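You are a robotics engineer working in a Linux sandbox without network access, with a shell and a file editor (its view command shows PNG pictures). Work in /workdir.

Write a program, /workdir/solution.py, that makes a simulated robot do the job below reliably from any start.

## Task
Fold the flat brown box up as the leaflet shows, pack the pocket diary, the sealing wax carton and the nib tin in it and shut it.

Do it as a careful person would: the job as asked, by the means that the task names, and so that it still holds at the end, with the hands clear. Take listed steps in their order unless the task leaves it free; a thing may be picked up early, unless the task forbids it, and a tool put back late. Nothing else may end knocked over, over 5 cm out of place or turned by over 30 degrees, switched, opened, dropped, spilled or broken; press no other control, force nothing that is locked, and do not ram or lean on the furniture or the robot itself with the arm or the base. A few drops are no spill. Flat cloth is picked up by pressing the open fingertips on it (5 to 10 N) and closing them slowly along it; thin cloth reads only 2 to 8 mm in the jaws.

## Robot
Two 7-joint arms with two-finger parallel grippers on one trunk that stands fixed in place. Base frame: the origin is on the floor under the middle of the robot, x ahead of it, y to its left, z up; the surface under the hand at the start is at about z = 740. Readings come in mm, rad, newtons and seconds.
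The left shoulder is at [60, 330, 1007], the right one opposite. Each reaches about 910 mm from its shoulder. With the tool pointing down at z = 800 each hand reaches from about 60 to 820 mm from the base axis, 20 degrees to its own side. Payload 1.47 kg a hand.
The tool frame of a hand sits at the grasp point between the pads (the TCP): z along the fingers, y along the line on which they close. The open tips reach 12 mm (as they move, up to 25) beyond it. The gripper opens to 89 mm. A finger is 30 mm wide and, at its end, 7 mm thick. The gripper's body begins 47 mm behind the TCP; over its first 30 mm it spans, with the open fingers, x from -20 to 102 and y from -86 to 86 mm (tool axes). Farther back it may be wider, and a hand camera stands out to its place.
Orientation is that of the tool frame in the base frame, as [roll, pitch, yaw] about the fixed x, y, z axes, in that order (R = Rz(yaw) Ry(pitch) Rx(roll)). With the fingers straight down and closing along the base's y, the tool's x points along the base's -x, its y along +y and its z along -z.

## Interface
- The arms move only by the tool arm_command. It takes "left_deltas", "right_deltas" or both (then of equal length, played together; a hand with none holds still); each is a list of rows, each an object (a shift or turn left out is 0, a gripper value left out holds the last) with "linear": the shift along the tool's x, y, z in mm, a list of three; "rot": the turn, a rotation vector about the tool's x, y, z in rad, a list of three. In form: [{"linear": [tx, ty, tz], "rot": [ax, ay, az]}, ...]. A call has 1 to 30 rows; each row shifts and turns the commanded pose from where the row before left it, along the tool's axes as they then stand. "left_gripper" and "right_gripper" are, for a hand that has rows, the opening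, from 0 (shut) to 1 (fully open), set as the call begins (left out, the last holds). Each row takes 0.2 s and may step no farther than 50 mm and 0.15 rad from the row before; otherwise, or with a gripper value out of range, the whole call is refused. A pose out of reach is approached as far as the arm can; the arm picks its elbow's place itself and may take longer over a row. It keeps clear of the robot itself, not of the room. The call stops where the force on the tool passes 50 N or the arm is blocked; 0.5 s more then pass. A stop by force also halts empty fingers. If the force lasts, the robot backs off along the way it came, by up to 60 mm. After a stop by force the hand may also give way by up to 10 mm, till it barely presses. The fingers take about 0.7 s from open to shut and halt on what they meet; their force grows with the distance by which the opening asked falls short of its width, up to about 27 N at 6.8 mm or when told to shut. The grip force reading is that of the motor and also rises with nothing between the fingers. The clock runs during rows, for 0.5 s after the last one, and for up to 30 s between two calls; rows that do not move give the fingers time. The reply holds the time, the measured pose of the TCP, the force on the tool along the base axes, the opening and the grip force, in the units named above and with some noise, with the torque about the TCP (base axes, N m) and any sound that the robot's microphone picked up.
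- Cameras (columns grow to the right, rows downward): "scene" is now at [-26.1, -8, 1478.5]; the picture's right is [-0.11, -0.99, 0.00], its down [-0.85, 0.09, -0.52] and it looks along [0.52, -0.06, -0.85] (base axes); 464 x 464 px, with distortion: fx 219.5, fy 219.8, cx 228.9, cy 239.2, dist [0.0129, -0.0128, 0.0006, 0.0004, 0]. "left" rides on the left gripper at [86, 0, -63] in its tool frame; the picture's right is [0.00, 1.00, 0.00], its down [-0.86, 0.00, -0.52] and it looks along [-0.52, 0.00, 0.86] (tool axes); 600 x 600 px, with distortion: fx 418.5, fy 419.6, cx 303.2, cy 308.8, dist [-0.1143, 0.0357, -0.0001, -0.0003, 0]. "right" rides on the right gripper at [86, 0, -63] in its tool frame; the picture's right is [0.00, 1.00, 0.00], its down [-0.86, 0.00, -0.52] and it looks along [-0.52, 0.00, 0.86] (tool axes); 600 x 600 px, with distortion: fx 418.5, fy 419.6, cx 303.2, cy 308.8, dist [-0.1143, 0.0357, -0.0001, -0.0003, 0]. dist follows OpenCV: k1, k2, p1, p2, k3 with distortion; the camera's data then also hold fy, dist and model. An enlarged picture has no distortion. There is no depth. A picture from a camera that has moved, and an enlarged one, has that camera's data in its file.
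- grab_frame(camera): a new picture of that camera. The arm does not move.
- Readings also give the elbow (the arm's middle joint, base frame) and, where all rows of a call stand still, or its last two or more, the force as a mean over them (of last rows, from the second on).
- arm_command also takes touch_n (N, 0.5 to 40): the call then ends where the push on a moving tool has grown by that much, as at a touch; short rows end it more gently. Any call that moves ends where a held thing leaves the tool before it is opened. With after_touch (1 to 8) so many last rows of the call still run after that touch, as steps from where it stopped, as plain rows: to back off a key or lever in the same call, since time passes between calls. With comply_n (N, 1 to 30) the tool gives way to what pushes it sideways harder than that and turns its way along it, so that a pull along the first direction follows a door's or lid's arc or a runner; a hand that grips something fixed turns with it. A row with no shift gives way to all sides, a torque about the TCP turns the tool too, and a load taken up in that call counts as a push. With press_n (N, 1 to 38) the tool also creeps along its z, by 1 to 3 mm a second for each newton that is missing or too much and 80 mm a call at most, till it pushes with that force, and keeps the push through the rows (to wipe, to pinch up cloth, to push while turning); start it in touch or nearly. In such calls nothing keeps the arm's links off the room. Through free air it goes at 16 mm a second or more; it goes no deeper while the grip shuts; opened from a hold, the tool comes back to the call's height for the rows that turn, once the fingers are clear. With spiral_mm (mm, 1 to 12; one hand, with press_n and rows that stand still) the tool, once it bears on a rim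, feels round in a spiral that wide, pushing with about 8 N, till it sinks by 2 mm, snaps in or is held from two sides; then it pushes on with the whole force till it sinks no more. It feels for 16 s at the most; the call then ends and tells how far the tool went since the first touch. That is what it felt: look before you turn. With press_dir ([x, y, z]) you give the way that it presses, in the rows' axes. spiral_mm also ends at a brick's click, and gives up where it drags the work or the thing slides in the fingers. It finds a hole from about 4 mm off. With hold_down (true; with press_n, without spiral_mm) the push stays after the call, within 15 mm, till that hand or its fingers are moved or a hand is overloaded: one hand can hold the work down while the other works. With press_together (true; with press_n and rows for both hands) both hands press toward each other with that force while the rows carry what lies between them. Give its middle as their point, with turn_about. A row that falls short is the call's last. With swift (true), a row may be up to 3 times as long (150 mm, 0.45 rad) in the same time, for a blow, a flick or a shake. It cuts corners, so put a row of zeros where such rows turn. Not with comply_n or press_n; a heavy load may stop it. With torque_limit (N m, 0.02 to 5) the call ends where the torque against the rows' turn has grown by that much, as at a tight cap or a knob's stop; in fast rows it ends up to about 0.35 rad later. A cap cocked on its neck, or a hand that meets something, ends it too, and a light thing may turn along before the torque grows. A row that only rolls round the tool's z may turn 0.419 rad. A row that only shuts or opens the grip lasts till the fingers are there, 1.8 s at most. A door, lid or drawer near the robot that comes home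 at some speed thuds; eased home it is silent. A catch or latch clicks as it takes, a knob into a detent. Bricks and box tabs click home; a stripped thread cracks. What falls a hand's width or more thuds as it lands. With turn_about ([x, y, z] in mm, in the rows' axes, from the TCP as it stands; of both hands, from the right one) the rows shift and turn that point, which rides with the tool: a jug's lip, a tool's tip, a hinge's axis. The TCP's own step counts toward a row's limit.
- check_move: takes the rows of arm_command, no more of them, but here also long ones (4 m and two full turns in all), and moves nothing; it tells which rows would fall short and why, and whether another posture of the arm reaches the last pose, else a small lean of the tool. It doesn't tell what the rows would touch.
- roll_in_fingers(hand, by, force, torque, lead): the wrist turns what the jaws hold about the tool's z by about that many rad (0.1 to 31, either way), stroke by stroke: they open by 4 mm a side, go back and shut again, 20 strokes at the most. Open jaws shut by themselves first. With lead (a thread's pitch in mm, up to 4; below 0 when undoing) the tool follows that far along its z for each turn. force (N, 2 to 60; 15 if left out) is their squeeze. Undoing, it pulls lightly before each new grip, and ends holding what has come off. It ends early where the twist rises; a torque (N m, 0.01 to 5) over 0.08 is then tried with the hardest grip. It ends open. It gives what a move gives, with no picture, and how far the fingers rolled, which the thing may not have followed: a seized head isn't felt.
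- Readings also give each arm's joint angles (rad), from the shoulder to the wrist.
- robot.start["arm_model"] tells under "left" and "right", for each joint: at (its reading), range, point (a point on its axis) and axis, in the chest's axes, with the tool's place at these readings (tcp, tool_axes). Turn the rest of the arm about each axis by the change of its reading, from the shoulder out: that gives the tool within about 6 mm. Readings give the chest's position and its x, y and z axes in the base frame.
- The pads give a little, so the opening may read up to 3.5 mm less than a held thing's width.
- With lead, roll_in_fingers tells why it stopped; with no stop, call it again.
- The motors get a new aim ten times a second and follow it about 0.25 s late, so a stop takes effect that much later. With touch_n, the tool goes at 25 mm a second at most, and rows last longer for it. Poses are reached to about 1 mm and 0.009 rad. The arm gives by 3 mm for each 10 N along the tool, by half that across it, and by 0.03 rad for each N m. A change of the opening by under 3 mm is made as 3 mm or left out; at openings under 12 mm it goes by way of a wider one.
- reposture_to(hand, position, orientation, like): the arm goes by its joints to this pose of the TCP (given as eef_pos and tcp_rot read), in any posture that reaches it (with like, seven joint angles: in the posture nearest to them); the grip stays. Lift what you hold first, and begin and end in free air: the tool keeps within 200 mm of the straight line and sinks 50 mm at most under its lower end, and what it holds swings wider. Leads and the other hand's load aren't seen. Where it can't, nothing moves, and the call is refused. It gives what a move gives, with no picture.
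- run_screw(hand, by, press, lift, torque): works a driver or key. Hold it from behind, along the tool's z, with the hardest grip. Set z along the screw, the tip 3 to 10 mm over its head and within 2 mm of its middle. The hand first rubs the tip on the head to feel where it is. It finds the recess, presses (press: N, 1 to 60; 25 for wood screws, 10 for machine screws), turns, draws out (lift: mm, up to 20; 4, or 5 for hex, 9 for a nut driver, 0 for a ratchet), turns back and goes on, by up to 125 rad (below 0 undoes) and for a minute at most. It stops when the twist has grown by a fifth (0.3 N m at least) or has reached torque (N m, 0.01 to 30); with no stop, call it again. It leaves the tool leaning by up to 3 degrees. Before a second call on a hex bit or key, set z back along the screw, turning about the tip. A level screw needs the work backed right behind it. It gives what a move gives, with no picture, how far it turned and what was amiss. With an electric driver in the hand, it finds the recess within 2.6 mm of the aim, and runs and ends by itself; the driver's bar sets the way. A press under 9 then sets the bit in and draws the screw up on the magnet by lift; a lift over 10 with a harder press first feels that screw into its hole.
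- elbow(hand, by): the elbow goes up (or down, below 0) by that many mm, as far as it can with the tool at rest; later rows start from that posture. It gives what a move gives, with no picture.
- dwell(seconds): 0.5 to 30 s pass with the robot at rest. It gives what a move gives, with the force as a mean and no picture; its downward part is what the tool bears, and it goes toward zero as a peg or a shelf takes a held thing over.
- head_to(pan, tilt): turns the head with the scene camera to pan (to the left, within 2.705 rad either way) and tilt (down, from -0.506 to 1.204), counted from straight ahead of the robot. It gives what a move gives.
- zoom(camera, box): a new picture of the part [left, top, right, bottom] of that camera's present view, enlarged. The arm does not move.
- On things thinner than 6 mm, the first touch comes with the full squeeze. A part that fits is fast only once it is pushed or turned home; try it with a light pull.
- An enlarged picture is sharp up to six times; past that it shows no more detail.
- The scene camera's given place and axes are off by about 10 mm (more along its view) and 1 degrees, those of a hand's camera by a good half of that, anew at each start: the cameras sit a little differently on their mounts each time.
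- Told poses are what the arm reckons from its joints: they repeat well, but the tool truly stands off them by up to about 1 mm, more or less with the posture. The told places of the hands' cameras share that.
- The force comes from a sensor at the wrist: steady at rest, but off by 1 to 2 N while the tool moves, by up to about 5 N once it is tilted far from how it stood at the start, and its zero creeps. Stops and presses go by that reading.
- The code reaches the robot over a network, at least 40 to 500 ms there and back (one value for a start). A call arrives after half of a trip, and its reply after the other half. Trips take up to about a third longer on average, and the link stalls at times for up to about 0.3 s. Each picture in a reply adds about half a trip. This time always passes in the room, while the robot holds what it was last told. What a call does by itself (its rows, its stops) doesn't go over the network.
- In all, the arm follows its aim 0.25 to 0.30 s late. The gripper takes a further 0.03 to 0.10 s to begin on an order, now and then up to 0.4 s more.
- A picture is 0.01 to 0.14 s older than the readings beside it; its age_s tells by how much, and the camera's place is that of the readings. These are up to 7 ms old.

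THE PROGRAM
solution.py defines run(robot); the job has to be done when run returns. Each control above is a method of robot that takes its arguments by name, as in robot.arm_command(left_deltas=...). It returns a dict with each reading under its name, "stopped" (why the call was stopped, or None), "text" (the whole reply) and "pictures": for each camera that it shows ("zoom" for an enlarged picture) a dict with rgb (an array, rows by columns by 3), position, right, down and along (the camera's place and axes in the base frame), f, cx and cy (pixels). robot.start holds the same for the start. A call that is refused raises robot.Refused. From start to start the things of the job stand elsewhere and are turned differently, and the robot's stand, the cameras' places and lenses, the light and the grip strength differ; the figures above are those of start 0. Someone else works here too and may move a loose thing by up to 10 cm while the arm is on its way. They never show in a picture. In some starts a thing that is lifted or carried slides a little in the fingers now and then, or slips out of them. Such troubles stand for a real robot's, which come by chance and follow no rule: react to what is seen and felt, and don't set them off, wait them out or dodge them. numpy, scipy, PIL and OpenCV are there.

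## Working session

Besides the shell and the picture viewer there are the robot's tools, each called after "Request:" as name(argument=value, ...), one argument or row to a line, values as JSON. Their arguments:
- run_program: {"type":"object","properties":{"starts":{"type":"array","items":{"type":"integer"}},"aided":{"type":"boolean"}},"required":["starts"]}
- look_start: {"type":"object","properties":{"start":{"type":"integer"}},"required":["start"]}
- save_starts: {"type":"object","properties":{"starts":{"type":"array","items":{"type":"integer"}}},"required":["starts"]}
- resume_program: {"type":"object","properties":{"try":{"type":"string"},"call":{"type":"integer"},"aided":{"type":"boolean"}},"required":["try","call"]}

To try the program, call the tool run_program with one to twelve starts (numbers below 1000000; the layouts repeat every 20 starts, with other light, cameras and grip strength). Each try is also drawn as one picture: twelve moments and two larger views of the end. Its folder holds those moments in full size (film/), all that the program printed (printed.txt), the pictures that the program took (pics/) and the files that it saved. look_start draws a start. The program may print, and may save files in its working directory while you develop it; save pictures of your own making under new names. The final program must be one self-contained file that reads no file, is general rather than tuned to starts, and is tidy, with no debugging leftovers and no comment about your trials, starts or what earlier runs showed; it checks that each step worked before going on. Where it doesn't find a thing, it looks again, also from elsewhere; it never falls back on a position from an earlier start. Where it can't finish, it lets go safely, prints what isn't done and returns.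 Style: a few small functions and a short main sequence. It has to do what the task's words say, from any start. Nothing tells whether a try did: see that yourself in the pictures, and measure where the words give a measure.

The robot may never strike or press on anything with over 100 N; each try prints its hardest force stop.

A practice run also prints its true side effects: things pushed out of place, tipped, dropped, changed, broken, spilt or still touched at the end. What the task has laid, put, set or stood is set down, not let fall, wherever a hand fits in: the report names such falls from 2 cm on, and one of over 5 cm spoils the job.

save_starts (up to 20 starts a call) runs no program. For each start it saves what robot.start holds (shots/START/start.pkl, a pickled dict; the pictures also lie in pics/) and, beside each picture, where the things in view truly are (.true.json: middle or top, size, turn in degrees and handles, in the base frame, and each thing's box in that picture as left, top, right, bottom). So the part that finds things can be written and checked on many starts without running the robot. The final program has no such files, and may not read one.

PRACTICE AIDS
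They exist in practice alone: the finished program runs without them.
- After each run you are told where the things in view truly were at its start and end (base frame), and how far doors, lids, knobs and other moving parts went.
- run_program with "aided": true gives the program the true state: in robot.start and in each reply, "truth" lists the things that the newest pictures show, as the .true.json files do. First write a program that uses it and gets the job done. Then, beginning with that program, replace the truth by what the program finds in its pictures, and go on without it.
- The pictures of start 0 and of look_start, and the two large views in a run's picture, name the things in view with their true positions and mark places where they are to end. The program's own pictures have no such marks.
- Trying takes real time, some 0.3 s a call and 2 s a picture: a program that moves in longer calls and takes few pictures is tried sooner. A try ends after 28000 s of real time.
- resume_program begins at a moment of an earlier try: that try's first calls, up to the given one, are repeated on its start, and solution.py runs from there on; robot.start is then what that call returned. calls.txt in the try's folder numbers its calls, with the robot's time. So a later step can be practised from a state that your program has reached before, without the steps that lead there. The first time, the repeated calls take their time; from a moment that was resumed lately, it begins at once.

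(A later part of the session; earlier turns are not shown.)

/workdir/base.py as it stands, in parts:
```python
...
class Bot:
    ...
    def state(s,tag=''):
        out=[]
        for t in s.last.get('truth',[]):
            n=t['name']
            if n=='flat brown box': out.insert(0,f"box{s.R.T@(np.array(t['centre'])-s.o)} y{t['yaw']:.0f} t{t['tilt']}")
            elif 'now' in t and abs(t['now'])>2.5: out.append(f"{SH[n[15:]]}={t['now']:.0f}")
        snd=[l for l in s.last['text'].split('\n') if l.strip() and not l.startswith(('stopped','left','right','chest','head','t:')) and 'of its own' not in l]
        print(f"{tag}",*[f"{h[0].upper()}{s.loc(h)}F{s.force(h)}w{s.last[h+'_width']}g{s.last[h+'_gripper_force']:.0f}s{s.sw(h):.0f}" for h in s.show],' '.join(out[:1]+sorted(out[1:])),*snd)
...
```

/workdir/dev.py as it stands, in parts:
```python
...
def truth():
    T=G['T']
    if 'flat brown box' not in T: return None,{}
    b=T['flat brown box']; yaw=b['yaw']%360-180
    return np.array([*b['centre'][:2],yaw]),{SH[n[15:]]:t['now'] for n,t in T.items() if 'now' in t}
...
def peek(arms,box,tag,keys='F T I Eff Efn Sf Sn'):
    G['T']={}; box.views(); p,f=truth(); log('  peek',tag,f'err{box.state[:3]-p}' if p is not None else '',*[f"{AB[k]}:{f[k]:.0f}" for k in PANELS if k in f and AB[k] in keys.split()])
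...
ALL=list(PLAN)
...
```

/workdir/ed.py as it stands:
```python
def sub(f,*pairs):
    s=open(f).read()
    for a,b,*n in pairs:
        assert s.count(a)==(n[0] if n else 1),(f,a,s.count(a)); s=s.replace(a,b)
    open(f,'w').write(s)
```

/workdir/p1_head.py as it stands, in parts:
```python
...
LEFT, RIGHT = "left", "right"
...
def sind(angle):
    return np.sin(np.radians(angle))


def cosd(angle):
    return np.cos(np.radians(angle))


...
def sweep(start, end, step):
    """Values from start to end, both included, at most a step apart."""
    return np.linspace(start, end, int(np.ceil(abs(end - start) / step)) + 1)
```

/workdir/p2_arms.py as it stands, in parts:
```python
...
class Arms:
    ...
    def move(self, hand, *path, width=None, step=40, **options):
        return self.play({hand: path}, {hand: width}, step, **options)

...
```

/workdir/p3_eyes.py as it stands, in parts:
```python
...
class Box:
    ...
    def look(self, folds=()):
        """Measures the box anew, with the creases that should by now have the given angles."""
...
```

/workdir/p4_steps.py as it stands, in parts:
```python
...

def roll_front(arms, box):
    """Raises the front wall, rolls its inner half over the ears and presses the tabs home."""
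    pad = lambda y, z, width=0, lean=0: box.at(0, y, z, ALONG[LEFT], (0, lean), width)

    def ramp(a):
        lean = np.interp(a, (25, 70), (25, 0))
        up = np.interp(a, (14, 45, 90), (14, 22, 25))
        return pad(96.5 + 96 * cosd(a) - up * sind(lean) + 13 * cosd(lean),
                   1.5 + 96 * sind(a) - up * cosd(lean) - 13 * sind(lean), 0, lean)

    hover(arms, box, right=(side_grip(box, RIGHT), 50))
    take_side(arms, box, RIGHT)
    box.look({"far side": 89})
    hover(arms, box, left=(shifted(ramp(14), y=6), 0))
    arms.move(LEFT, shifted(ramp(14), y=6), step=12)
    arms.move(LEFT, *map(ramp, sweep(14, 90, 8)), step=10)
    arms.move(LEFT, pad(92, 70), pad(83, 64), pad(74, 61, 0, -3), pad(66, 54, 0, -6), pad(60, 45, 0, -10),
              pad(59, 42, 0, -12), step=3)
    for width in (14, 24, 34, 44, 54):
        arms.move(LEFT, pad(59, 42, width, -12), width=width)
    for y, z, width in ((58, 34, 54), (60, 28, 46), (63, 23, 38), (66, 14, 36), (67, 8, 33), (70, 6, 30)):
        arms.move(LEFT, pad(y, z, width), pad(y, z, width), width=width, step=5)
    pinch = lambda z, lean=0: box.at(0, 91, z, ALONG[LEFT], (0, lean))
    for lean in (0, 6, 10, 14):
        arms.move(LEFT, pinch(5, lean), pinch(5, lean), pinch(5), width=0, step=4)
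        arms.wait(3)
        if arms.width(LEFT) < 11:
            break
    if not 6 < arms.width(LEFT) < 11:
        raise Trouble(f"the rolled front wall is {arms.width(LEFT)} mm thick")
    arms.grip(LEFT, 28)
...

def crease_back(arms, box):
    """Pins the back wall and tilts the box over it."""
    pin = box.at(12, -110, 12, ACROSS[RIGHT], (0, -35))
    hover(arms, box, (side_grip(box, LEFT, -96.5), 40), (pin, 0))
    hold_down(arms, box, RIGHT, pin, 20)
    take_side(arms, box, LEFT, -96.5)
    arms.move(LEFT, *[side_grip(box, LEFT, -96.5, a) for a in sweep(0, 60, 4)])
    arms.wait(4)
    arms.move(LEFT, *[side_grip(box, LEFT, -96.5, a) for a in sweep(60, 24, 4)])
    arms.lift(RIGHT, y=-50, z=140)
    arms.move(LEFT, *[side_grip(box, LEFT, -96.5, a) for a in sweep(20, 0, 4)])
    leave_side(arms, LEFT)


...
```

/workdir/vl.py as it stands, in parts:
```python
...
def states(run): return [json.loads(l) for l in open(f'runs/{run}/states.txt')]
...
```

```bash
cd /workdir && python3 - <<'EOF'
import json
L=open('runs/045_start59/states.txt').read().strip().split('\n')
d=json.loads(L[-1])
if d['step']==7:
    d['step']=8; d['call']=232; d['state'][:3]=[408.9,-150.8,0.2]; d['state'][3]=18
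    open('runs/045_start59/states.txt','a').write(json.dumps(d)+'\n')
from ed import sub
sub('p4_steps.py',("""        up = np.interp(a, (14, 45, 90), (14, 22, 25))
        return pad(96.5 + 96 * cosd(a) - up * sind(lean) + 13 * cosd(lean),
                   1.5 + 96 * sind(a) - up * cosd(lean) - 13 * sind(lean), 0, lean)
""","""        up = np.interp(a, (14, 45, 90), (14, 22, 25))
        reach = np.interp(a, (14, 22, 60, 90), (96, 91, 92, 96))
        return pad(96.5 + reach * cosd(a) - up * sind(lean) + 13 * cosd(lean),
                   1.5 + reach * sind(a) - up * cosd(lean) - 13 * sind(lean), 0, lean)
"""))
EOF
cat > mkx.py <<'EOF'
import sys,re
# builds x.py: roll_front with an induced y error and peeks
s=open('p4_steps.py').read()
f=s[s.index('def roll_front'):s.index('def crease_back')]
f=f.replace('''    box.look({"far side": 89})\n''',f'''    box.look({{"far side": 89}})\n    p,_=truth(); box.state[1]=p[1]+({sys.argv[1]})\n''')
f=f.replace('''    arms.move(LEFT, *map(ramp, sweep(14, 90, 8)), step=10)\n''','''    A=sweep(14, 90, 8)\n    for part in (A[:2],A[2:3],A[3:5],A[5:7],A[7:]):\n        arms.move(LEFT, *map(ramp, part), step=10); peek(arms,box,f'ramp {part[-1]:.0f}')\n''')
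f=f.replace('''    for width in (14, 24''','''    peek(arms,box,'over')\n    for width in (14, 24''')
f=f.replace('''    pinch = lambda''','''    peek(arms,box,'down')\n    pinch = lambda''')
open('x.py','w').write(f+"\nALL[8]=(ALL[8][0],roll_front,*ALL[8][2:])\nATTEMPTS=1\n")
EOF
python3 mkx.py 3.5 && ./mk 8 045_start59 8 x.py
```

```text
{"step": 8, "call": 232, "stat
```

Request:
resume_program(
  try="045_start59",
  call=232,
  aided=true,
)

```text
start 59: the program ran to its end; ended at 429 s after 75 calls; force stops 0; side effects: none; picture: runs/046_start59/film.png
truly, at the start (base frame, mm): flat brown box middle [420.0, -126.0, 741.0], turned 177.0 degrees; pocket diary middle [342.0, 218.0, 752.0], turned 92.0 degrees; flat brown box inside top [420.0, -128.0, 743.0], turned 177.0 degrees; sealing wax carton middle [417.0, 220.0, 752.0], turned 92.0 degrees; nib tin middle [486.0, 222.0, 752.0], turned 92.0 degrees; green cloth middle [673.0, 350.0, 761.0], its own corners [[708.0, 266.0, 763.0], [582.0, 306.0, 743.0], [641.0, 326.0, 783.0], [766.0, 337.0, 741.0]], 30% lying open; order tray middle [414.0, 220.0, 745.0], turned 92.0 degrees; flat brown box back wall middle [414.0, -244.0, 741.0], turned to -0.0 degrees (shut 90.0, open 0.0); flat brown box left side middle [533.0, -132.0, 741.0], turned to 0.0 degrees (shut 90.0, open 0.0); flat brown box left back ear middle [527.0, -249.0, 741.0], turned to 0.0 degrees (shut 90.0, open 0.0); flat brown box right side middle [307.0, -121.0, 741.0], turned to 0.0 degrees (shut 90.0, open 0.0); flat brown box right back ear middle [302.0, -238.0, 741.0], turned to 0.0 degrees (shut 90.0, open 0.0); flat brown box front wall middle [426.0, -8.0, 741.0], turned to -0.0 degrees (shut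 90.0, open 0.0); flat brown box lid middle [409.0, -357.0, 741.0], turned to 0.0 degrees (shut 90.0, open 0.0); flat brown box wall top middle [428.0, 17.0, 741.0], turned to 0.0 degrees (shut 90.0, open 0.0); flat brown box left front ear middle [539.0, -12.0, 741.0], turned to -0.0 degrees (shut 90.0, open 0.0)
truly, at the end (base frame, mm): flat brown box middle [410.0, -152.0, 741.0], turned -180.0 degrees; pocket diary middle [342.0, 218.0, 752.0], turned 92.0 degrees; flat brown box inside top [410.0, -153.0, 743.0], turned -180.0 degrees; sealing wax carton middle [417.0, 220.0, 752.0], turned 92.0 degrees; nib tin middle [486.0, 222.0, 752.0], turned 92.0 degrees; leaflet middle [713.0, -32.0, 873.0], turned -91.0 degrees; flat brown box left back ear middle [477.0, -246.0, 763.0], turned to 87.5 degrees (shut 90.0, open 0.0); flat brown box wall top middle [410.0, -58.0, 785.0], turned to 87.3 degrees (shut 90.0, open 0.0); flat brown box left side middle [501.0, -152.0, 763.0], turned to 90.1 degrees (shut 90.0, open 0.0); flat brown box front wall middle [410.0, -55.0, 763.0], turned to 89.3 degrees (shut 90.0, open 0.0); flat brown box inner wall middle [410.0, -62.0, 764.0], turned to 91.7 degrees (shut 90.0, open 0.0); flat brown box left lid wing middle [514.0, -386.0, 742.0], turned to 1.4 degrees (shut 90.0, open 0.0); flat brown box back wall middle [410.0, -270.0, 742.0], turned to 1.0 degrees (shut 90.0, open 0.0); flat brown box right back ear middle [342.0, -246.0, 763.0], turned to 88.5 degrees (shut 90.0, open 0.0); order tray middle [414.0, 220.0, 745.0], turned 92.0 degrees; flat brown box lid middle [410.0, -383.0, 742.0], turned to -1.2 degrees (shut 90.0, open 0.0)
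truly, parts that move: flat brown box back wall turns from 90 (shut) to 0 (open) degrees: -0 at the start, -0 to 1 on the way, 1 at the end; flat brown box left side turns from 90 (shut) to 0 (open) degrees: 0 at the start, 0 to 91.2 on the way, 90.1 at the end; flat brown box left back ear turns from 90 (shut) to 0 (open) degrees: 0 at the start, -7.6 to 158.6 on the way, 87.5 at the end; flat brown box right side turns from 90 (shut) to 0 (open) degrees: 0 at the start, 0 to 90 on the way, 89 at the end; flat brown box right back ear turns from 90 (shut) to 0 (open) degrees: 0 at the start, -1 to 160.2 on the way, 88.5 at the end; flat brown box front wall turns from 90 (shut) to 0 (open) degrees: -0 at the start, -0 to 91.5 on the way, 89.3 at the end; flat brown box lid turns from 90 (shut) to 0 (open) degrees: 0 at the start, -1.2 to 0 on the way, -1.2 at the end; flat brown box wall top turns from 90 (shut) to 0 (open) degrees: 0 at the start, 0 to 97.5 on the way, 87.3 at the end
The box is folded, packed and shut.
```

```bash
cd /workdir && cat runs/046_start59/log.txt | cut -c1-160; python3 mkx.py -3 && ./mk 8 045_start59 8 x.py
```

```text
STEP 8 roll_front() c233
  roll_front:1043 R[ 92.2 -34.1  91. ]F[ 0.8 -0.1  0. ]w50.0
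  check c237 t367 [ 408.9 -150.8    0.2] err[-2.1  1.2  0.2]
  take_side:597 R[ 92.6 -34.4  21.1]F[0.4 0.2 0.4]w50.0
  take_side:598 R[ 92.6 -34.6  21.2]F[ 0.3 -0.1  0.3]w2.8
  check c242 t370 [ 408.9 -150.8    0.2] err[-1.1  1.2  0.2]
LOOK c245 t370 [ 407.9 -151.3    0.5] err[-2.1  0.7  0.5] Sf=90/90 | F:19 Sn:79 Efn:89 Eff:84 Ebn:89 Ebf:88
  roll_front:1047 L[  0.4 202.5  76.2]F[0.8 0.4 0.2]w0.0
  check c249 t374 [ 407.9 -148.5    0.5] err[-2.1  3.5  0.5]
  roll_front:1048 L[  1.1 202.3   5.9]F[0.4 0.8 0.2]w0.0
  roll_front:1051 L[  0.8 186.8  14.4]F[ 0.5  0.9 -0.1]w0.0
  peek ramp 22 err[-2.1  3.5  0.5] F:20 T:0 I:0 Sn:79 Sf:90 Efn:89 Eff:84
  roll_front:1051 L[ -0.  182.1  24.1]F[0.2 1.9 0.4]w0.0
  peek ramp 29 err[-2.1  3.5  0.5] F:26 T:0 I:0 Sn:79 Sf:90 Efn:89 Eff:84
  roll_front:1051 L[  0.6 170.6  41.3]F[-0.5  2.5  0.1]w0.0
  peek ramp 44 err[-2.1  4.5  0.5] F:39 T:4 I:3 Sn:79 Sf:90 Efn:89 Eff:86
  roll_front:1051 L[  0.6 154.7  56.1]F[-0.4  2.5  0.2]w0.0
  peek ramp 60 err[-2.1  4.5 -0.5] F:51 T:7 I:6 Sn:79 Sf:90 Efn:89 Eff:87
  roll_front:1051 L[ -0.3 109.9  71.8]F[0.  1.8 0.1]w0.0
  peek ramp 90 err[-1.1  4.5 -0.5] F:82 T:7 I:6 Sn:79 Sf:90 Efn:89 Eff:89
  roll_front:1052 L[ 1.2 59.  46.8]F[-1.4  3.8  9.1]w0.0 ERR[ 1.2 -0.   4.8 -0.4 -0.6 -0.3]
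  peek over err[-2.1  7.5 -0.5] F:91 T:53 I:44 Sn:83 Sf:90 Efn:99 Eff:109
  roll_front:1056 L[ 0.4 64.2 46.5]F[ 0.6 -1.2  4.6]w14.0
  roll_front:1056 L[ 0.5 68.9 47.4]F[-0.1 -0.8  4. ]w24.0
  roll_front:1056 L[ 0.7 74.3 47.6]F[ 0.6 -1.1  3.5]w34.0
  roll_front:1056 L[ 0.3 79.  47.6]F[ 0.4 -1.5  3.7]w44.4
  roll_front:1056 L[ 0.3 84.5 47.1]F[ 0.2 -1.1  3.2]w54.5
  roll_front:1058 L[ 0.5 83.5 32.9]F[-0.4 -0.5  3. ]w54.5
  roll_front:1058 L[ 0.4 81.6 28.9]F[ 0.7 -0.2  3.6]w46.0
  roll_front:1058 L[ 0.4 80.6 24.2]F[-0.4 -0.2  3.6]w38.0
  roll_front:1058 L[ 0.2 82.5 16.4]F[-0.6 -0.7  3.9]w35.2
  roll_front:1058 L[ 0.3 81.8 10.5]F[ 0.7 -1.3  4.1]w32.8
  roll_front:1058 L[ 0.2 82.7  8.4]F[ 0.3 -1.6  3.9]w30.0
  peek down err[-2.1  2.5  0.5] F:88 T:98 I:54 Sn:90 Sf:90 Efn:90 Eff:90
  roll_front:1062 L[ 0.7 90.6  7.6]F[-0.5  1.8  6.8]w9.2
  roll_front:1068 L[ 0.  90.7  7.8]F[-0.6  0.5  0.3]w28.1
  roll_front:1069 L[ 0.2 92.2 68.9]F[-0.2  0.8 -0.3]w28.1
  roll_front:1070 L[-0.1 91.8 69.2]F[-0.3  0.8 -0.1]w0.0
  roll_front:1071 L[ 0.1 91.4 57.2]F[-0.5  0.1  0.5]w0.0
  roll_front:1071 L[-0.4 91.5 47.2]F[-0.3  0.8  0.2]w0.0
  roll_front:1071 L[ 0.  89.9 46.2]F[-4.3  4.  15.5]w0.0 heard: click, click
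  roll_front:1071 L[-0.1 89.5 45.6]F[-7.   7.8 24.5]w0.0
  roll_front:1072 L[ 0.3 92.  55. ]F[-0.4  0.5  0. ]w0.0
  roll_front:1072 L[ 0.  91.5 93.6]F[-0.6  0.1 -0.4]w0.0
  leave_side:603 R[ 93.4 -37.4  21.2]F[ 0.5 -0.   0. ]w44.8
  leave_side:604 R[ 92.8 -37.   91.3]F[ 1.2 -0.5 -0.4]w44.8
  park:188 R[ 92.9 -38.1 139.1]F[ 0.6  0.2 -0.2]w44.8 L[  0.9  91.9 139.7]F[0.3 0.5 0.4]w0.0
  park:190 R[ 151.9 -112.6  289.3]F[-0.1 -0.6 -0.4]w0.0 L[134.1 207.5 278.6]F[-0.2  0.5  0.2]w0.0
  repose left [-0.286, 0.412, 1.018, 1.491, -0.349, 1.436, 0.744] -> [-0.424, 0.559, 1.288, 1.475, -0.534, 1.504, 0.859] None
LOOK c307 t429 [ 407.3 -151.7    0.5] err[-2.7  0.3  0.5] F=84/89 T=99/87 I=92/92 Sn=90 Sf=90/90 Efn=90/90 Eff=90/90 | Ebn:88 Ebf:88
PRINT The box is folded, packed and shut.
{"step": 8, "call": 232, "stat
```

Request:
resume_program(
  try="045_start59",
  call=232,
  aided=true,
)

```text
start 59: the program ran to its end; ended at 433 s after 77 calls; force stops 0; side effects: none; picture: runs/047_start59/film.png
truly, at the start (base frame, mm): flat brown box middle [420.0, -126.0, 741.0], turned 177.0 degrees; pocket diary middle [342.0, 218.0, 752.0], turned 92.0 degrees; flat brown box inside top [420.0, -128.0, 743.0], turned 177.0 degrees; sealing wax carton middle [417.0, 220.0, 752.0], turned 92.0 degrees; nib tin middle [486.0, 222.0, 752.0], turned 92.0 degrees; green cloth middle [673.0, 350.0, 761.0], its own corners [[708.0, 266.0, 763.0], [582.0, 306.0, 743.0], [641.0, 326.0, 783.0], [766.0, 337.0, 741.0]], 30% lying open; order tray middle [414.0, 220.0, 745.0], turned 92.0 degrees; flat brown box back wall middle [414.0, -244.0, 741.0], turned to -0.0 degrees (shut 90.0, open 0.0); flat brown box left side middle [533.0, -132.0, 741.0], turned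 to 0.0 degrees (shut 90.0, open 0.0); flat brown box left back ear middle [527.0, -249.0, 741.0], turned to 0.0 degrees (shut 90.0, open 0.0); flat brown box right side middle [307.0, -121.0, 741.0], turned to 0.0 degrees (shut 90.0, open 0.0); flat brown box right back ear middle [302.0, -238.0, 741.0], turned to 0.0 degrees (shut 90.0, open 0.0); flat brown box front wall middle [426.0, -8.0, 741.0], turned to -0.0 degrees (shut 90.0, open 0.0); flat brown box lid middle [409.0, -357.0, 741.0], turned to 0.0 degrees (shut 90.0, open 0.0); flat brown box wall top middle [428.0, 17.0, 741.0], turned to 0.0 degrees (shut 90.0, open 0.0); flat brown box left front ear middle [539.0, -12.0, 741.0], turned to -0.0 degrees (shut 90.0, open 0.0)
truly, at the end (base frame, mm): flat brown box middle [410.0, -152.0, 741.0], turned -180.0 degrees; pocket diary middle [342.0, 218.0, 752.0], turned 92.0 degrees; flat brown box inside top [410.0, -153.0, 743.0], turned -180.0 degrees; sealing wax carton middle [417.0, 220.0, 752.0], turned 92.0 degrees; nib tin middle [486.0, 222.0, 752.0], turned 92.0 degrees; leaflet middle [713.0, -32.0, 873.0], turned -91.0 degrees; flat brown box left back ear middle [478.0, -246.0, 763.0], turned to 87.5 degrees (shut 90.0, open 0.0); flat brown box wall top middle [410.0, -58.0, 784.0], turned to 92.8 degrees (shut 90.0, open 0.0); flat brown box left side middle [502.0, -152.0, 763.0], turned to 90.0 degrees (shut 90.0, open 0.0); flat brown box front wall middle [410.0, -55.0, 763.0], turned to 89.3 degrees (shut 90.0, open 0.0); flat brown box inner wall middle [410.0, -62.0, 763.0], turned to 86.3 degrees (shut 90.0, open 0.0); flat brown box left lid wing middle [514.0, -386.0, 742.0], turned to 1.4 degrees (shut 90.0, open 0.0); flat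 brown box back wall middle [410.0, -270.0, 742.0], turned to 0.9 degrees (shut 90.0, open 0.0); flat brown box right front ear middle [346.0, -59.0, 763.0], turned to 89.5 degrees (shut 90.0, open 0.0); flat brown box right back ear middle [343.0, -246.0, 763.0], turned to 88.5 degrees (shut 90.0, open 0.0); order tray middle [414.0, 220.0, 745.0], turned 92.0 degrees
truly, parts that move: flat brown box back wall turns from 90 (shut) to 0 (open) degrees: -0 at the start, -0 to 1.2 on the way, 0.9 at the end; flat brown box left side turns from 90 (shut) to 0 (open) degrees: 0 at the start, 0 to 90 on the way, 90 at the end; flat brown box left back ear turns from 90 (shut) to 0 (open) degrees: 0 at the start, 0 to 87.5 on the way, 87.5 at the end; flat brown box right side turns from 90 (shut) to 0 (open) degrees: 0 at the start, 0 to 90.3 on the way, 89.6 at the end; flat brown box right back ear turns from 90 (shut) to 0 (open) degrees: 0 at the start, 0 to 88.6 on the way, 88.5 at the end; flat brown box front wall turns from 90 (shut) to 0 (open) degrees: -0 at the start, -0 to 91.4 on the way, 89.3 at the end; flat brown box lid turns from 90 (shut) to 0 (open) degrees: 0 at the start, -1.1 to 0 on the way, -1.1 at the end; flat brown box wall top turns from 90 (shut) to 0 (open) degrees: 0 at the start, 0 to 97.5 on the way, 92.8 at the end
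The box is folded, packed and shut.
```

```bash
cd /workdir && cat runs/047_start59/log.txt | cut -c1-160
```

```text
STEP 8 roll_front() c233
  roll_front:1043 R[ 92.9 -35.1  91.6]F[0.4 0.4 0.4]w50.0
  check c237 t368 [ 408.9 -150.8    0.2] err[-2.1  1.2  0.2]
  take_side:597 R[ 92.9 -34.2  21.5]F[ 0.5 -0.   0.5]w50.0
  take_side:598 R[ 92.8 -33.9  21.5]F[0.5 0.2 0.3]w2.8
  check c242 t372 [ 408.9 -150.8    0.2] err[-1.1  1.2  0.2]
LOOK c245 t372 [ 408.4 -151.1    0.4] err[-1.6  0.9  0.4] Sf=91/90 | F:19 Sn:79 Efn:89 Eff:84 Ebn:89 Ebf:88
  roll_front:1047 L[  0.3 201.   76.3]F[0.2 1.  0.3]w0.0
  check c249 t375 [ 408.4 -155.     0.4] err[-1.6 -3.   0.4]
  roll_front:1048 L[  1.2 201.8   6.2]F[0.3 0.5 0.3]w0.0
  roll_front:1051 L[  1.  186.7  14.9]F[0.4 1.6 0.2]w0.0
  peek ramp 22 err[-1.6 -3.   0.4] F:25 T:0 I:0 Sn:79 Sf:90 Efn:89 Eff:84
  roll_front:1051 L[  0.6 181.8  23.7]F[ 0.2  1.8 -0.1]w0.0
  peek ramp 29 err[-1.6 -3.   0.4] F:30 T:2 I:1 Sn:79 Sf:90 Efn:89 Eff:84
  roll_front:1051 L[  0.4 169.4  41.8]F[-0.3  2.3 -0.2]w0.0
  peek ramp 44 err[-1.6 -2.  -0.6] F:43 T:4 I:4 Sn:79 Sf:90 Efn:89 Eff:86
  roll_front:1051 L[  1.1 154.6  55.7]F[-0.3  2.7  0.3]w0.0
  peek ramp 60 err[-1.6 -2.  -0.6] F:56 T:6 I:5 Sn:79 Sf:90 Efn:89 Eff:87
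  roll_front:1051 L[  1.1 109.9  71.7]F[-0.4  2.  -0.9]w0.0
  peek ramp 90 err[-1.6 -2.  -0.6] F:88 T:6 I:5 Sn:79 Sf:90 Efn:89 Eff:90
  roll_front:1052 L[ 1.4 58.4 45.6]F[-0.5  2.8  7.4]w0.0 ERR[ 1.4 -0.6  3.6 -0.1 -0.4 -0.2]
  peek over err[-1.6  1.  -0.6] F:91 T:52 I:46 Sn:83 Sf:90 Efn:99 Eff:108
  roll_front:1056 L[ 0.9 64.  46. ]F[-0.4  0.4  3.4]w14.0
  roll_front:1056 L[ 1.3 68.5 47.1]F[-0.  -0.1  3.6]w24.0
  roll_front:1056 L[ 1.3 73.6 47.3]F[-0.  -0.8  2.8]w34.0
  roll_front:1056 L[ 1.2 78.7 47.2]F[ 0.8 -1.4  3.1]w44.4
  roll_front:1056 L[ 1.1 84.  46.7]F[ 0.7 -1.4  2.8]w54.8
  roll_front:1058 L[ 0.9 83.8 33.3]F[ 0.5 -0.   3. ]w54.5
  roll_front:1058 L[ 1.2 81.4 29. ]F[ 1.1 -0.6  3.4]w46.0
  roll_front:1058 L[ 1.2 81.7 25. ]F[0.5 1.2 3.7]w38.8
  roll_front:1058 L[ 1.2 81.7 25. ]F[0.5 1.2 3.7]w38.8
  roll_front:1058 L[ 1.  82.9 15.9]F[0.2 1.1 4.3]w36.0
  roll_front:1058 L[ 1.  82.9 15.9]F[0.2 1.1 4.3]w36.0
  roll_front:1058 L[ 1.2 83.8 10.9]F[-0.8  4.3  6.9]w33.5
  roll_front:1058 L[ 1.2 84.9  9.6]F[-1.3  3.8  7.4]w31.2 ERR[ 1.2 -0.1  3.2  0.2 -0.3  0.1]
  peek down err[-1.6 -2.   0.4] F:91 T:98 I:50 Sn:90 Sf:90 Efn:92 Eff:90
  roll_front:1062 L[ 1.1 90.2  8.3]F[-1.5  5.5 10.2]w20.0 ERR[ 1.1 -0.8  3.3  0.3 -0.3  0.9]
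  roll_front:1068 L[-0.3 90.6  4.7]F[-0.5  0.5  0.3]w28.1
  roll_front:1069 L[ 0.3 90.5 69.8]F[-0.7  0.3  0. ]w28.1
  roll_front:1070 L[ 0.1 90.2 69.8]F[-0.5  0.   0.2]w0.0
  roll_front:1071 L[-0.5 90.4 57.2]F[-0.3  0.3  0.2]w0.0
  roll_front:1071 L[ 0.3 90.8 46.8]F[-0.2  0.7  0.7]w0.0 heard: click, click
  roll_front:1071 L[ 0.3 89.5 44.8]F[-4.1  5.2 15.4]w0.0
  roll_front:1071 L[ 0.3 89.1 43.4]F[-6.7  9.6 25.6]w0.0
  roll_front:1072 L[-0.1 90.6 51.9]F[-0.4  0.5 -0.1]w0.0
  roll_front:1072 L[ 0.4 90.4 91.5]F[-0.8  0.4  0.2]w0.0
  leave_side:603 R[ 93.2 -30.5  21.1]F[ 0.5  0.2 -0.4]w44.8
  leave_side:604 R[ 92.7 -31.1  91.5]F[ 0.7  0.5 -0.3]w44.8
  park:188 R[ 92.8 -31.  139.2]F[0.3 0.3 0.1]w44.8 L[ -0.4  90.7 140.5]F[-0.3  0.5 -0.1]w0.0
  park:190 R[ 151.1 -106.4  289.4]F[-0.2  0.  -0.6]w0.0 L[133.9 213.8 279.8]F[-0.3  0.6  0.1]w0.0
  repose left [-0.305, 0.435, 1.058, 1.48, -0.377, 1.452, 0.757] -> [-0.424, 0.56, 1.29, 1.477, -0.536, 1.504, 0.857] None
LOOK c309 t433 [ 408.1 -151.4    0.5] err[-1.9  0.6  0.5] F=85/89 T=85/93 I=93/86 Sn=90 Sf=90/90 Efn=90/90 Eff=90/90 | Ebn:88 Ebf:88
PRINT The box is folded, packed and shut.
```

```bash
cd /workdir && ./mk && python3 mock.py | tail -3
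```

```text
The box is folded, packed and shut.
313 calls 693.9999999999993
```

Request:
run_program(
  starts=[32,41,45,47,57,62,63,68,70,73,74,75],
  aided=true,
)

```text
start 32: the program ran to its end; ended at 910 s after 521 calls; force stops 0; side effects: none; picture: runs/048_start32/film.png
truly, at the start (base frame, mm): flat brown box middle [509.0, -94.0, 741.0], turned -160.0 degrees; pocket diary middle [447.0, 205.0, 752.0], turned 144.0 degrees; flat brown box inside top [509.0, -96.0, 743.0], turned -160.0 degrees; sealing wax carton middle [491.0, 266.0, 752.0], turned 144.0 degrees; nib tin middle [531.0, 321.0, 752.0], turned 144.0 degrees; flat brown box right side middle [402.0, -133.0, 741.0], turned to 0.0 degrees (shut 90.0, open 0.0); flat brown box front wall middle [468.0, 17.0, 741.0], turned to -0.0 degrees (shut 90.0, open 0.0); flat brown box right front ear middle [361.0, -20.0, 741.0], turned to -0.0 degrees (shut 90.0, open 0.0); flat brown box right back ear middle [443.0, -243.0, 741.0], turned to 0.0 degrees (shut 90.0, open 0.0); flat brown box back wall middle [550.0, -205.0, 741.0], turned to -0.0 degrees (shut 90.0, open 0.0); flat brown box wall top middle [459.0, 40.0, 741.0], turned to 0.0 degrees (shut 90.0, open 0.0); flat brown box inner wall middle [450.0, 63.0, 741.0], turned to 0.0 degrees (shut 90.0, open 0.0); flat brown box left side middle [615.0, -55.0, 741.0], turned to 0.0 degrees (shut 90.0, open 0.0); flat brown box left front ear middle [573.0, 58.0, 741.0], turned to -0.0 degrees (shut 90.0, open 0.0); flat brown box left back ear middle [655.0, -165.0, 741.0], turned to 0.0 degrees (shut 90.0, open 0.0); order tray middle [489.0, 263.0, 745.0], turned 144.0 degrees
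truly, at the end (base frame, mm): flat brown box middle [471.0, -150.0, 741.0], turned -175.0 degrees; flat brown box inside top [471.0, -152.0, 743.0], turned -175.0 degrees; flat brown box left back ear middle [546.0, -237.0, 763.0], turned to 89.3 degrees (shut 90.0, open 0.0); flat brown box wall top middle [462.0, -57.0, 785.0], turned to 90.0 degrees (shut 90.0, open 0.0); flat brown box back wall middle [480.0, -248.0, 763.0], turned to 87.1 degrees (shut 90.0, open 0.0); flat brown box lid middle [471.0, -158.0, 784.0], turned to 93.3 degrees (shut 90.0, open 0.0); flat brown box left lid wing middle [557.0, -147.0, 767.0], turned to 93.1 degrees (shut 90.0, open 0.0); flat brown box front wall middle [462.0, -54.0, 763.0], turned to 89.3 degrees (shut 90.0, open 0.0); flat brown box left side middle [562.0, -142.0, 763.0], turned to 89.8 degrees (shut 90.0, open 0.0); flat brown box lid flap middle [463.0, -66.0, 766.0], turned to 86.2 degrees (shut 90.0, open 0.0); flat brown box inner wall middle [462.0, -61.0, 763.0], turned to 89.1 degrees (shut 90.0, open 0.0); flat brown box right lid wing middle [385.0, -163.0, 767.0], turned to 92.2 degrees (shut 90.0, open 0.0); flat brown box right side middle [380.0, -159.0, 763.0], turned to 89.9 degrees (shut 90.0, open 0.0); order tray middle [489.0, 263.0, 745.0], turned 144.0 degrees; leaflet middle [831.0, -49.0, 873.0], turned -103.0 degrees
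truly, parts that move: flat brown box right side turns from 90 (shut) to 0 (open) degrees: 0 at the start, 0 to 138.9 on the way, 89.9 at the end; flat brown box front wall turns from 90 (shut) to 0 (open) degrees: -0 at the start, -0 to 91.4 on the way, 89.3 at the end; flat brown box right front ear turns from 90 (shut) to 0 (open) degrees: -0 at the start, -9.5 to 159.1 on the way, 89.5 at the end; flat brown box right back ear turns from 90 (shut) to 0 (open) degrees: 0 at the start, -9.5 to 155.5 on the way, 89.3 at the end; flat brown box back wall turns from 90 (shut) to 0 (open) degrees: -0 at the start, -2.3 to 90.6 on the way, 87.1 at the end; flat brown box wall top turns from 90 (shut) to 0 (open) degrees: 0 at the start, 0 to 97.7 on the way, 90 at the end; flat brown box inner wall turns from 90 (shut) to 0 (open) degrees: 0 at the start, 0 to 108.4 on the way, 89.1 at the end; flat brown box left side turns from 90 (shut) to 0 (open) degrees: 0 at the start, 0 to 140 on the way, 89.8 at the end
The box is folded, packed and shut.

start 41: the program ran to its end; ended at 879 s after 521 calls; force stops 0; side effects: none; picture: runs/048_start41/film.png
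truly, at the start (base frame, mm): flat brown box middle [455.0, -169.0, 741.0], turned -174.0 degrees; pocket diary middle [539.0, 317.0, 752.0], turned -10.0 degrees; flat brown box inside top [455.0, -171.0, 743.0], turned -174.0 degrees; sealing wax carton middle [526.0, 243.0, 752.0], turned -10.0 degrees; nib tin middle [513.0, 175.0, 752.0], turned -10.0 degrees; order tray middle [526.0, 246.0, 745.0], turned -10.0 degrees; flat brown box front wall middle [442.0, -52.0, 741.0], turned to -0.0 degrees (shut 90.0, open 0.0); flat brown box wall top middle [439.0, -27.0, 741.0], turned to 0.0 degrees (shut 90.0, open 0.0); flat brown box inner wall middle [437.0, -3.0, 741.0], turned to 0.0 degrees (shut 90.0, open 0.0); flat brown box left front ear middle [554.0, -37.0, 741.0], turned to -0.0 degrees (shut 90.0, open 0.0); flat brown box left side middle [568.0, -157.0, 741.0], turned to 0.0 degrees (shut 90.0, open 0.0); flat brown box right front ear middle [330.0, -62.0, 741.0], turned to -0.0 degrees (shut 90.0, open 0.0); flat brown box right side middle [343.0, -182.0, 741.0], turned to 0.0 degrees (shut 90.0, open 0.0); flat brown box back wall middle [468.0, -287.0, 741.0], turned to -0.0 degrees (shut 90.0, open 0.0); flat brown box left back ear middle [580.0, -274.0, 741.0], turned to 0.0 degrees (shut 90.0, open 0.0); flat brown box right back ear middle [356.0, -299.0, 741.0], turned to 0.0 degrees (shut 90.0, open 0.0)
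truly, at the end (base frame, mm): flat brown box middle [414.0, -163.0, 741.0], turned -177.0 degrees; flat brown box inside top [415.0, -164.0, 743.0], turned -177.0 degrees; flat brown box left back ear middle [486.0, -252.0, 763.0], turned to 89.3 degrees (shut 90.0, open 0.0); flat brown box left lid wing middle [501.0, -162.0, 767.0], turned to 93.5 degrees (shut 90.0, open 0.0); leaflet middle [777.0, -272.0, 873.0], turned -106.0 degrees; flat brown box left side middle [506.0, -158.0, 763.0], turned to 89.8 degrees (shut 90.0, open 0.0); flat brown box wall top middle [409.0, -69.0, 784.0], turned to 91.1 degrees (shut 90.0, open 0.0); flat brown box lid middle [415.0, -170.0, 784.0], turned to 93.2 degrees (shut 90.0, open 0.0); flat brown box back wall middle [420.0, -260.0, 763.0], turned to 87.1 degrees (shut 90.0, open 0.0); flat brown box front wall middle [409.0, -66.0, 763.0], turned to 89.3 degrees (shut 90.0, open 0.0); flat brown box lid flap middle [410.0, -78.0, 766.0], turned to 86.2 degrees (shut 90.0, open 0.0); flat brown box inner wall middle [410.0, -73.0, 763.0], turned to 88.0 degrees (shut 90.0, open 0.0); order tray middle [526.0, 246.0, 745.0], turned -10.0 degrees; flat brown box right lid wing middle [329.0, -172.0, 767.0], turned to 92.8 degrees (shut 90.0, open 0.0); flat brown box right side middle [323.0, -168.0, 763.0], turned to 90.0 degrees (shut 90.0, open 0.0); green cloth middle [723.0, 300.0, 761.0], its own corners [[758.0, 216.0, 763.0], [631.0, 256.0, 743.0], [691.0, 276.0, 783.0], [816.0, 287.0, 741.0]], 30% lying open
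truly, parts that move: flat brown box front wall turns from 90 (shut) to 0 (open) degrees: -0 at the start, -0 to 91.4 on the way, 89.3 at the end; flat brown box wall top turns from 90 (shut) to 0 (open) degrees: 0 at the start, -0.1 to 97 on the way, 91.1 at the end; flat brown box inner wall turns from 90 (shut) to 0 (open) degrees: 0 at the start, 0 to 108.5 on the way, 88 at the end; flat brown box left front ear turns from 90 (shut) to 0 (open) degrees: -0 at the start, -14.5 to 157.2 on the way, 89.5 at the end; flat brown box left side turns from 90 (shut) to 0 (open) degrees: 0 at the start, 0 to 141.3 on the way, 89.8 at the end; flat brown box right front ear turns from 90 (shut) to 0 (open) degrees: -0 at the start, -6.1 to 161.2 on the way, 89.5 at the end; flat brown box right side turns from 90 (shut) to 0 (open) degrees: 0 at the start, 0 to 137.3 on the way, 90 at the end; flat brown box back wall turns from 90 (shut) to 0 (open) degrees: -0 at the start, -2.3 to 90.6 on the way, 87.1 at the end
The box is folded, packed and shut.

start 45: the program ran to its end; ended at 807 s after 519 calls; force stops 0; side effects: none; picture: runs/048_start45/film.png
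truly, at the start (base frame, mm): flat brown box middle [506.0, -188.0, 741.0], turned -175.0 degrees; pocket diary middle [370.0, 107.0, 752.0], turned -179.0 degrees; flat brown box inside top [506.0, -190.0, 743.0], turned -175.0 degrees; sealing wax carton middle [369.0, 182.0, 752.0], turned -179.0 degrees; nib tin middle [368.0, 251.0, 752.0], turned -179.0 degrees; flat brown box front wall middle [495.0, -71.0, 741.0], turned to -0.0 degrees (shut 90.0, open 0.0); flat brown box wall top middle [492.0, -46.0, 741.0], turned to 0.0 degrees (shut 90.0, open 0.0); flat brown box right front ear middle [382.0, -79.0, 741.0], turned to -0.0 degrees (shut 90.0, open 0.0); order tray middle [369.0, 179.0, 745.0], turned -179.0 degrees; flat brown box inner wall middle [490.0, -22.0, 741.0], turned to 0.0 degrees (shut 90.0, open 0.0); flat brown box right side middle [393.0, -199.0, 741.0], turned to 0.0 degrees (shut 90.0, open 0.0); flat brown box left front ear middle [607.0, -58.0, 741.0], turned to -0.0 degrees (shut 90.0, open 0.0); flat brown box left side middle [618.0, -178.0, 741.0], turned to 0.0 degrees (shut 90.0, open 0.0); flat brown box back wall middle [516.0, -306.0, 741.0], turned to -0.0 degrees (shut 90.0, open 0.0); flat brown box right back ear middle [404.0, -316.0, 741.0], turned to 0.0 degrees (shut 90.0, open 0.0); green cloth middle [723.0, 250.0, 761.0], its own corners [[758.0, 166.0, 763.0], [631.0, 206.0, 743.0], [691.0, 226.0, 783.0], [816.0, 237.0, 741.0]], 30% lying open
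truly, at the end (base frame, mm): flat brown box middle [411.0, -174.0, 741.0], turned -173.0 degrees; flat brown box inside top [411.0, -175.0, 743.0], turned -173.0 degrees; flat brown box left back ear middle [488.0, -259.0, 763.0], turned to 89.3 degrees (shut 90.0, open 0.0); flat brown box left lid wing middle [497.0, -168.0, 767.0], turned to 93.2 degrees (shut 90.0, open 0.0); flat brown box left side middle [502.0, -163.0, 763.0], turned to 89.5 degrees (shut 90.0, open 0.0); flat brown box lid middle [412.0, -181.0, 784.0], turned to 93.4 degrees (shut 90.0, open 0.0); flat brown box back wall middle [422.0, -271.0, 763.0], turned to 87.1 degrees (shut 90.0, open 0.0); flat brown box wall top middle [400.0, -81.0, 785.0], turned to 90.4 degrees (shut 90.0, open 0.0); leaflet middle [808.0, -235.0, 873.0], turned -77.0 degrees; flat brown box front wall middle [400.0, -77.0, 763.0], turned to 89.3 degrees (shut 90.0, open 0.0); flat brown box lid flap middle [401.0, -89.0, 766.0], turned to 86.1 degrees (shut 90.0, open 0.0); flat brown box inner wall middle [401.0, -84.0, 763.0], turned to 88.7 degrees (shut 90.0, open 0.0); order tray middle [369.0, 179.0, 745.0], turned -179.0 degrees; flat brown box right lid wing middle [326.0, -188.0, 767.0], turned to 94.3 degrees (shut 90.0, open 0.0); flat brown box right side middle [320.0, -184.0, 763.0], turned to 90.0 degrees (shut 90.0, open 0.0); green cloth middle [723.0, 250.0, 761.0], its own corners [[758.0, 166.0, 763.0], [631.0, 206.0, 743.0], [691.0, 226.0, 783.0], [816.0, 237.0, 741.0]], 30% lying open
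truly, parts that move: flat brown box front wall turns from 90 (shut) to 0 (open) degrees: -0 at the start, -0 to 91.5 on the way, 89.3 at the end; flat brown box wall top turns from 90 (shut) to 0 (open) degrees: 0 at the start, 0 to 97 on the way, 90.4 at the end; flat brown box right front ear turns from 90 (shut) to 0 (open) degrees: -0 at the start, -8 to 160 on the way, 89.5 at the end; flat brown box inner wall turns from 90 (shut) to 0 (open) degrees: 0 at the start, 0 to 108.8 on the way, 88.7 at the end; flat brown box right side turns from 90 (shut) to 0 (open) degrees: 0 at the start, 0 to 138.2 on the way, 90 at the end; flat brown box left front ear turns from 90 (shut) to 0 (open) degrees: -0 at the start, -12.8 to 156.3 on the way, 89.5 at the end; flat brown box left side turns from 90 (shut) to 0 (open) degrees: 0 at the start, 0 to 140.5 on the way, 89.5 at the end; flat brown box back wall turns from 90 (shut) to 0 (open) degrees: -0 at the start, -0 to 90.6 on the way, 87.1 at the end
The box is folded, packed and shut.

start 47: the program ran to its end; ended at 855 s after 562 calls; force stops 0; side effects: none; picture: runs/048_start47/film.png
truly, at the start (base frame, mm): flat brown box middle [433.0, -216.0, 741.0], turned 177.0 degrees; pocket diary middle [421.0, 94.0, 752.0], turned 164.0 degrees; flat brown box inside top [433.0, -217.0, 743.0], turned 177.0 degrees; sealing wax carton middle [442.0, 166.0, 752.0], turned 164.0 degrees; nib tin middle [462.0, 232.0, 752.0], turned 164.0 degrees; order tray middle [442.0, 163.0, 745.0], turned 164.0 degrees; flat brown box front wall middle [440.0, -97.0, 741.0], turned to -0.0 degrees (shut 90.0, open 0.0); flat brown box wall top middle [442.0, -73.0, 741.0], turned to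 0.0 degrees (shut 90.0, open 0.0); flat brown box inner wall middle [443.0, -48.0, 741.0], turned to 0.0 degrees (shut 90.0, open 0.0); flat brown box right side middle [320.0, -209.0, 741.0], turned to 0.0 degrees (shut 90.0, open 0.0); flat brown box left side middle [546.0, -222.0, 741.0], turned to 0.0 degrees (shut 90.0, open 0.0); flat brown box right front ear middle [327.0, -89.0, 741.0], turned to -0.0 degrees (shut 90.0, open 0.0); flat brown box left front ear middle [553.0, -102.0, 741.0], turned to -0.0 degrees (shut 90.0, open 0.0); flat brown box back wall middle [426.0, -334.0, 741.0], turned to -0.0 degrees (shut 90.0, open 0.0); flat brown box right back ear middle [313.0, -326.0, 741.0], turned to 0.0 degrees (shut 90.0, open 0.0); flat brown box left back ear middle [539.0, -340.0, 741.0], turned to 0.0 degrees (shut 90.0, open 0.0)
truly, at the end (base frame, mm): flat brown box middle [375.0, -179.0, 741.0], turned -176.0 degrees; flat brown box inside top [375.0, -181.0, 743.0], turned -176.0 degrees; leaflet middle [756.0, -296.0, 873.0], turned -76.0 degrees; flat brown box left back ear middle [449.0, -268.0, 763.0], turned to 89.3 degrees (shut 90.0, open 0.0); flat brown box left lid wing middle [461.0, -177.0, 767.0], turned to 93.6 degrees (shut 90.0, open 0.0); flat brown box left side middle [467.0, -173.0, 763.0], turned to 89.5 degrees (shut 90.0, open 0.0); order tray middle [442.0, 163.0, 745.0], turned 164.0 degrees; flat brown box lid middle [376.0, -186.0, 783.0], turned to 93.6 degrees (shut 90.0, open 0.0); flat brown box back wall middle [382.0, -277.0, 763.0], turned to 87.1 degrees (shut 90.0, open 0.0); green cloth middle [673.0, 200.0, 761.0], its own corners [[708.0, 116.0, 763.0], [581.0, 156.0, 743.0], [641.0, 176.0, 783.0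], [766.0, 187.0, 741.0]], 30% lying open; flat brown box wall top middle [368.0, -86.0, 784.0], turned to 92.5 degrees (shut 90.0, open 0.0); flat brown box front wall middle [368.0, -83.0, 763.0], turned to 89.3 degrees (shut 90.0, open 0.0); flat brown box inner wall middle [369.0, -90.0, 763.0], turned to 86.6 degrees (shut 90.0, open 0.0); flat brown box lid flap middle [369.0, -94.0, 765.0], turned to 85.9 degrees (shut 90.0, open 0.0); flat brown box right lid wing middle [290.0, -190.0, 767.0], turned to 95.7 degrees (shut 90.0, open 0.0); flat brown box right side middle [284.0, -186.0, 763.0], turned to 89.5 degrees (shut 90.0, open 0.0)
truly, parts that move: flat brown box front wall turns from 90 (shut) to 0 (open) degrees: -0 at the start, -0 to 91.4 on the way, 89.3 at the end; flat brown box wall top turns from 90 (shut) to 0 (open) degrees: 0 at the start, -0.1 to 97.7 on the way, 92.5 at the end; flat brown box inner wall turns from 90 (shut) to 0 (open) degrees: 0 at the start, 0 to 109.2 on the way, 86.6 at the end; flat brown box right side turns from 90 (shut) to 0 (open) degrees: 0 at the start, 0 to 138.1 on the way, 89.5 at the end; flat brown box left side turns from 90 (shut) to 0 (open) degrees: 0 at the start, 0 to 141.3 on the way, 89.5 at the end; flat brown box right front ear turns from 90 (shut) to 0 (open) degrees: -0 at the start, -7.9 to 164.5 on the way, 89.5 at the end; flat brown box left front ear turns from 90 (shut) to 0 (open) degrees: -0 at the start, -14.6 to 154.9 on the way, 89.5 at the end; flat brown box back wall turns from 90 (shut) to 0 (open) degrees: -0 at the start, -2.4 to 90.6 on the way, 87.1 at the end
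Letting go and looking again: what was held has slipped out of the fingers
The box is folded, packed and shut.

start 57: the program ran to its end; ended at 760 s after 473 calls; force stops 0; side effects: none; picture: runs/048_start57/film.png
truly, at the start (base frame, mm): flat brown box middle [551.0, -149.0, 741.0], turned 164.0 degrees; pocket diary middle [405.0, 226.0, 752.0], turned 72.0 degrees; flat brown box inside top [550.0, -151.0, 743.0], turned 164.0 degrees; sealing wax carton middle [476.0, 203.0, 752.0], turned 72.0 degrees; nib tin middle [542.0, 181.0, 752.0], turned 72.0 degrees; flat brown box right side middle [442.0, -117.0, 741.0], turned to 0.0 degrees (shut 90.0, open 0.0); flat brown box right front ear middle [476.0, -2.0, 741.0], turned to -0.0 degrees (shut 90.0, open 0.0); flat brown box right back ear middle [409.0, -230.0, 741.0], turned to 0.0 degrees (shut 90.0, open 0.0); flat brown box front wall middle [583.0, -35.0, 741.0], turned to -0.0 degrees (shut 90.0, open 0.0); flat brown box back wall middle [518.0, -263.0, 741.0], turned to -0.0 degrees (shut 90.0, open 0.0); flat brown box wall top middle [590.0, -11.0, 741.0], turned to 0.0 degrees (shut 90.0, open 0.0); flat brown box inner wall middle [597.0, 12.0, 741.0], turned to 0.0 degrees (shut 90.0, open 0.0); order tray middle [473.0, 204.0, 745.0], turned 72.0 degrees; flat brown box left side middle [659.0, -180.0, 741.0], turned to 0.0 degrees (shut 90.0, open 0.0); flat brown box right lid wing middle [386.0, -345.0, 741.0], turned to 0.0 degrees (shut 90.0, open 0.0); flat brown box left front ear middle [693.0, -65.0, 741.0], turned to -0.0 degrees (shut 90.0, open 0.0)
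truly, at the end (base frame, mm): flat brown box middle [464.0, -153.0, 741.0], turned 178.0 degrees; pocket diary middle [438.0, -201.0, 751.0], turned 178.0 degrees; flat brown box inside top [464.0, -155.0, 743.0], turned 178.0 degrees; sealing wax carton middle [476.0, 203.0, 752.0], turned 72.0 degrees; nib tin middle [542.0, 181.0, 752.0], turned 72.0 degrees; flat brown box left lid wing middle [543.0, -368.0, 819.0], turned to 94.1 degrees (shut 90.0, open 0.0); flat brown box lid flap middle [454.0, -452.0, 861.0], turned to 60.8 degrees (shut 90.0, open 0.0); flat brown box left back ear middle [528.0, -251.0, 763.0], turned to 85.8 degrees (shut 90.0, open 0.0); flat brown box lid middle [457.0, -370.0, 803.0], turned to -1.1 degrees (shut 90.0, open 0.0); flat brown box wall top middle [467.0, -60.0, 785.0], turned to 89.6 degrees (shut 90.0, open 0.0); flat brown box left side middle [556.0, -156.0, 763.0], turned to 89.6 degrees (shut 90.0, open 0.0); flat brown box front wall middle [467.0, -57.0, 763.0], turned to 89.3 degrees (shut 90.0, open 0.0); flat brown box inner wall middle [467.0, -64.0, 763.0], turned to 89.5 degrees (shut 90.0, open 0.0); flat brown box right lid wing middle [371.0, -362.0, 819.0], turned to 94.3 degrees (shut 90.0, open 0.0); flat brown box back wall middle [460.0, -269.0, 752.0], turned to 27.8 degrees (shut 90.0, open 0.0); flat brown box right back ear middle [394.0, -245.0, 763.0], turned to 87.7 degrees (shut 90.0, open 0.0)
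truly, parts that move: flat brown box right side turns from 90 (shut) to 0 (open) degrees: 0 at the start, 0 to 138.9 on the way, 89.8 at the end; flat brown box right front ear turns from 90 (shut) to 0 (open) degrees: -0 at the start, -9.4 to 160.4 on the way, 89.5 at the end; flat brown box right back ear turns from 90 (shut) to 0 (open) degrees: 0 at the start, -9.4 to 158.9 on the way, 87.7 at the end; flat brown box front wall turns from 90 (shut) to 0 (open) degrees: -0 at the start, -0 to 91.5 on the way, 89.3 at the end; flat brown box back wall turns from 90 (shut) to 0 (open) degrees: -0 at the start, -0 to 82.4 on the way, 27.8 at the end; flat brown box wall top turns from 90 (shut) to 0 (open) degrees: 0 at the start, 0 to 97 on the way, 89.6 at the end; flat brown box inner wall turns from 90 (shut) to 0 (open) degrees: 0 at the start, 0 to 108.8 on the way, 89.5 at the end; flat brown box left side turns from 90 (shut) to 0 (open) degrees: 0 at the start, 0 to 141.1 on the way, 89.6 at the end
Letting go and looking again: the sealing wax carton is not where it seemed to be
Letting go and looking again: the sealing wax carton is not where it seemed to be
Letting go and looking again: the sealing wax carton is not where it seemed to be
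Letting go and looking again: the sealing wax carton is not where it seemed to be
Stopped: 4 attempts failed. Not done: pack the sealing wax carton; pack the nib tin; shut the lid.

start 62: the program ran to its end; ended at 471 s after 316 calls; force stops 0; side effects: flat box back is still touched; picture: runs/048_start62/film.png
truly, at the start (base frame, mm): flat brown box middle [596.0, -212.0, 741.0], turned 148.0 degrees; pocket diary middle [644.0, 119.0, 752.0], turned -116.0 degrees; flat brown box inside top [595.0, -213.0, 743.0], turned 148.0 degrees; sealing wax carton middle [576.0, 152.0, 752.0], turned -116.0 degrees; nib tin middle [514.0, 182.0, 752.0], turned -116.0 degrees; flat brown box back wall middle [534.0, -313.0, 741.0], turned to -0.0 degrees (shut 90.0, open 0.0); flat brown box right back ear middle [438.0, -253.0, 741.0], turned to 0.0 degrees (shut 90.0, open 0.0); flat brown box right side middle [500.0, -153.0, 741.0], turned to 0.0 degrees (shut 90.0, open 0.0); flat brown box left back ear middle [631.0, -371.0, 741.0], turned to 0.0 degrees (shut 90.0, open 0.0); flat brown box left side middle [693.0, -271.0, 741.0], turned to 0.0 degrees (shut 90.0, open 0.0); flat brown box lid middle [475.0, -409.0, 741.0], turned to 0.0 degrees (shut 90.0, open 0.0); flat brown box right lid wing middle [385.0, -357.0, 741.0], turned to 0.0 degrees (shut 90.0, open 0.0); flat brown box front wall middle [658.0, -111.0, 741.0], turned to -0.0 degrees (shut 90.0, open 0.0); flat brown box left lid wing middle [562.0, -466.0, 741.0], turned to 0.0 degrees (shut 90.0, open 0.0); flat brown box right front ear middle [563.0, -50.0, 741.0], turned to -0.0 degrees (shut 90.0, open 0.0); flat brown box wall top middle [671.0, -90.0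, 741.0], turned to 0.0 degrees (shut 90.0, open 0.0)
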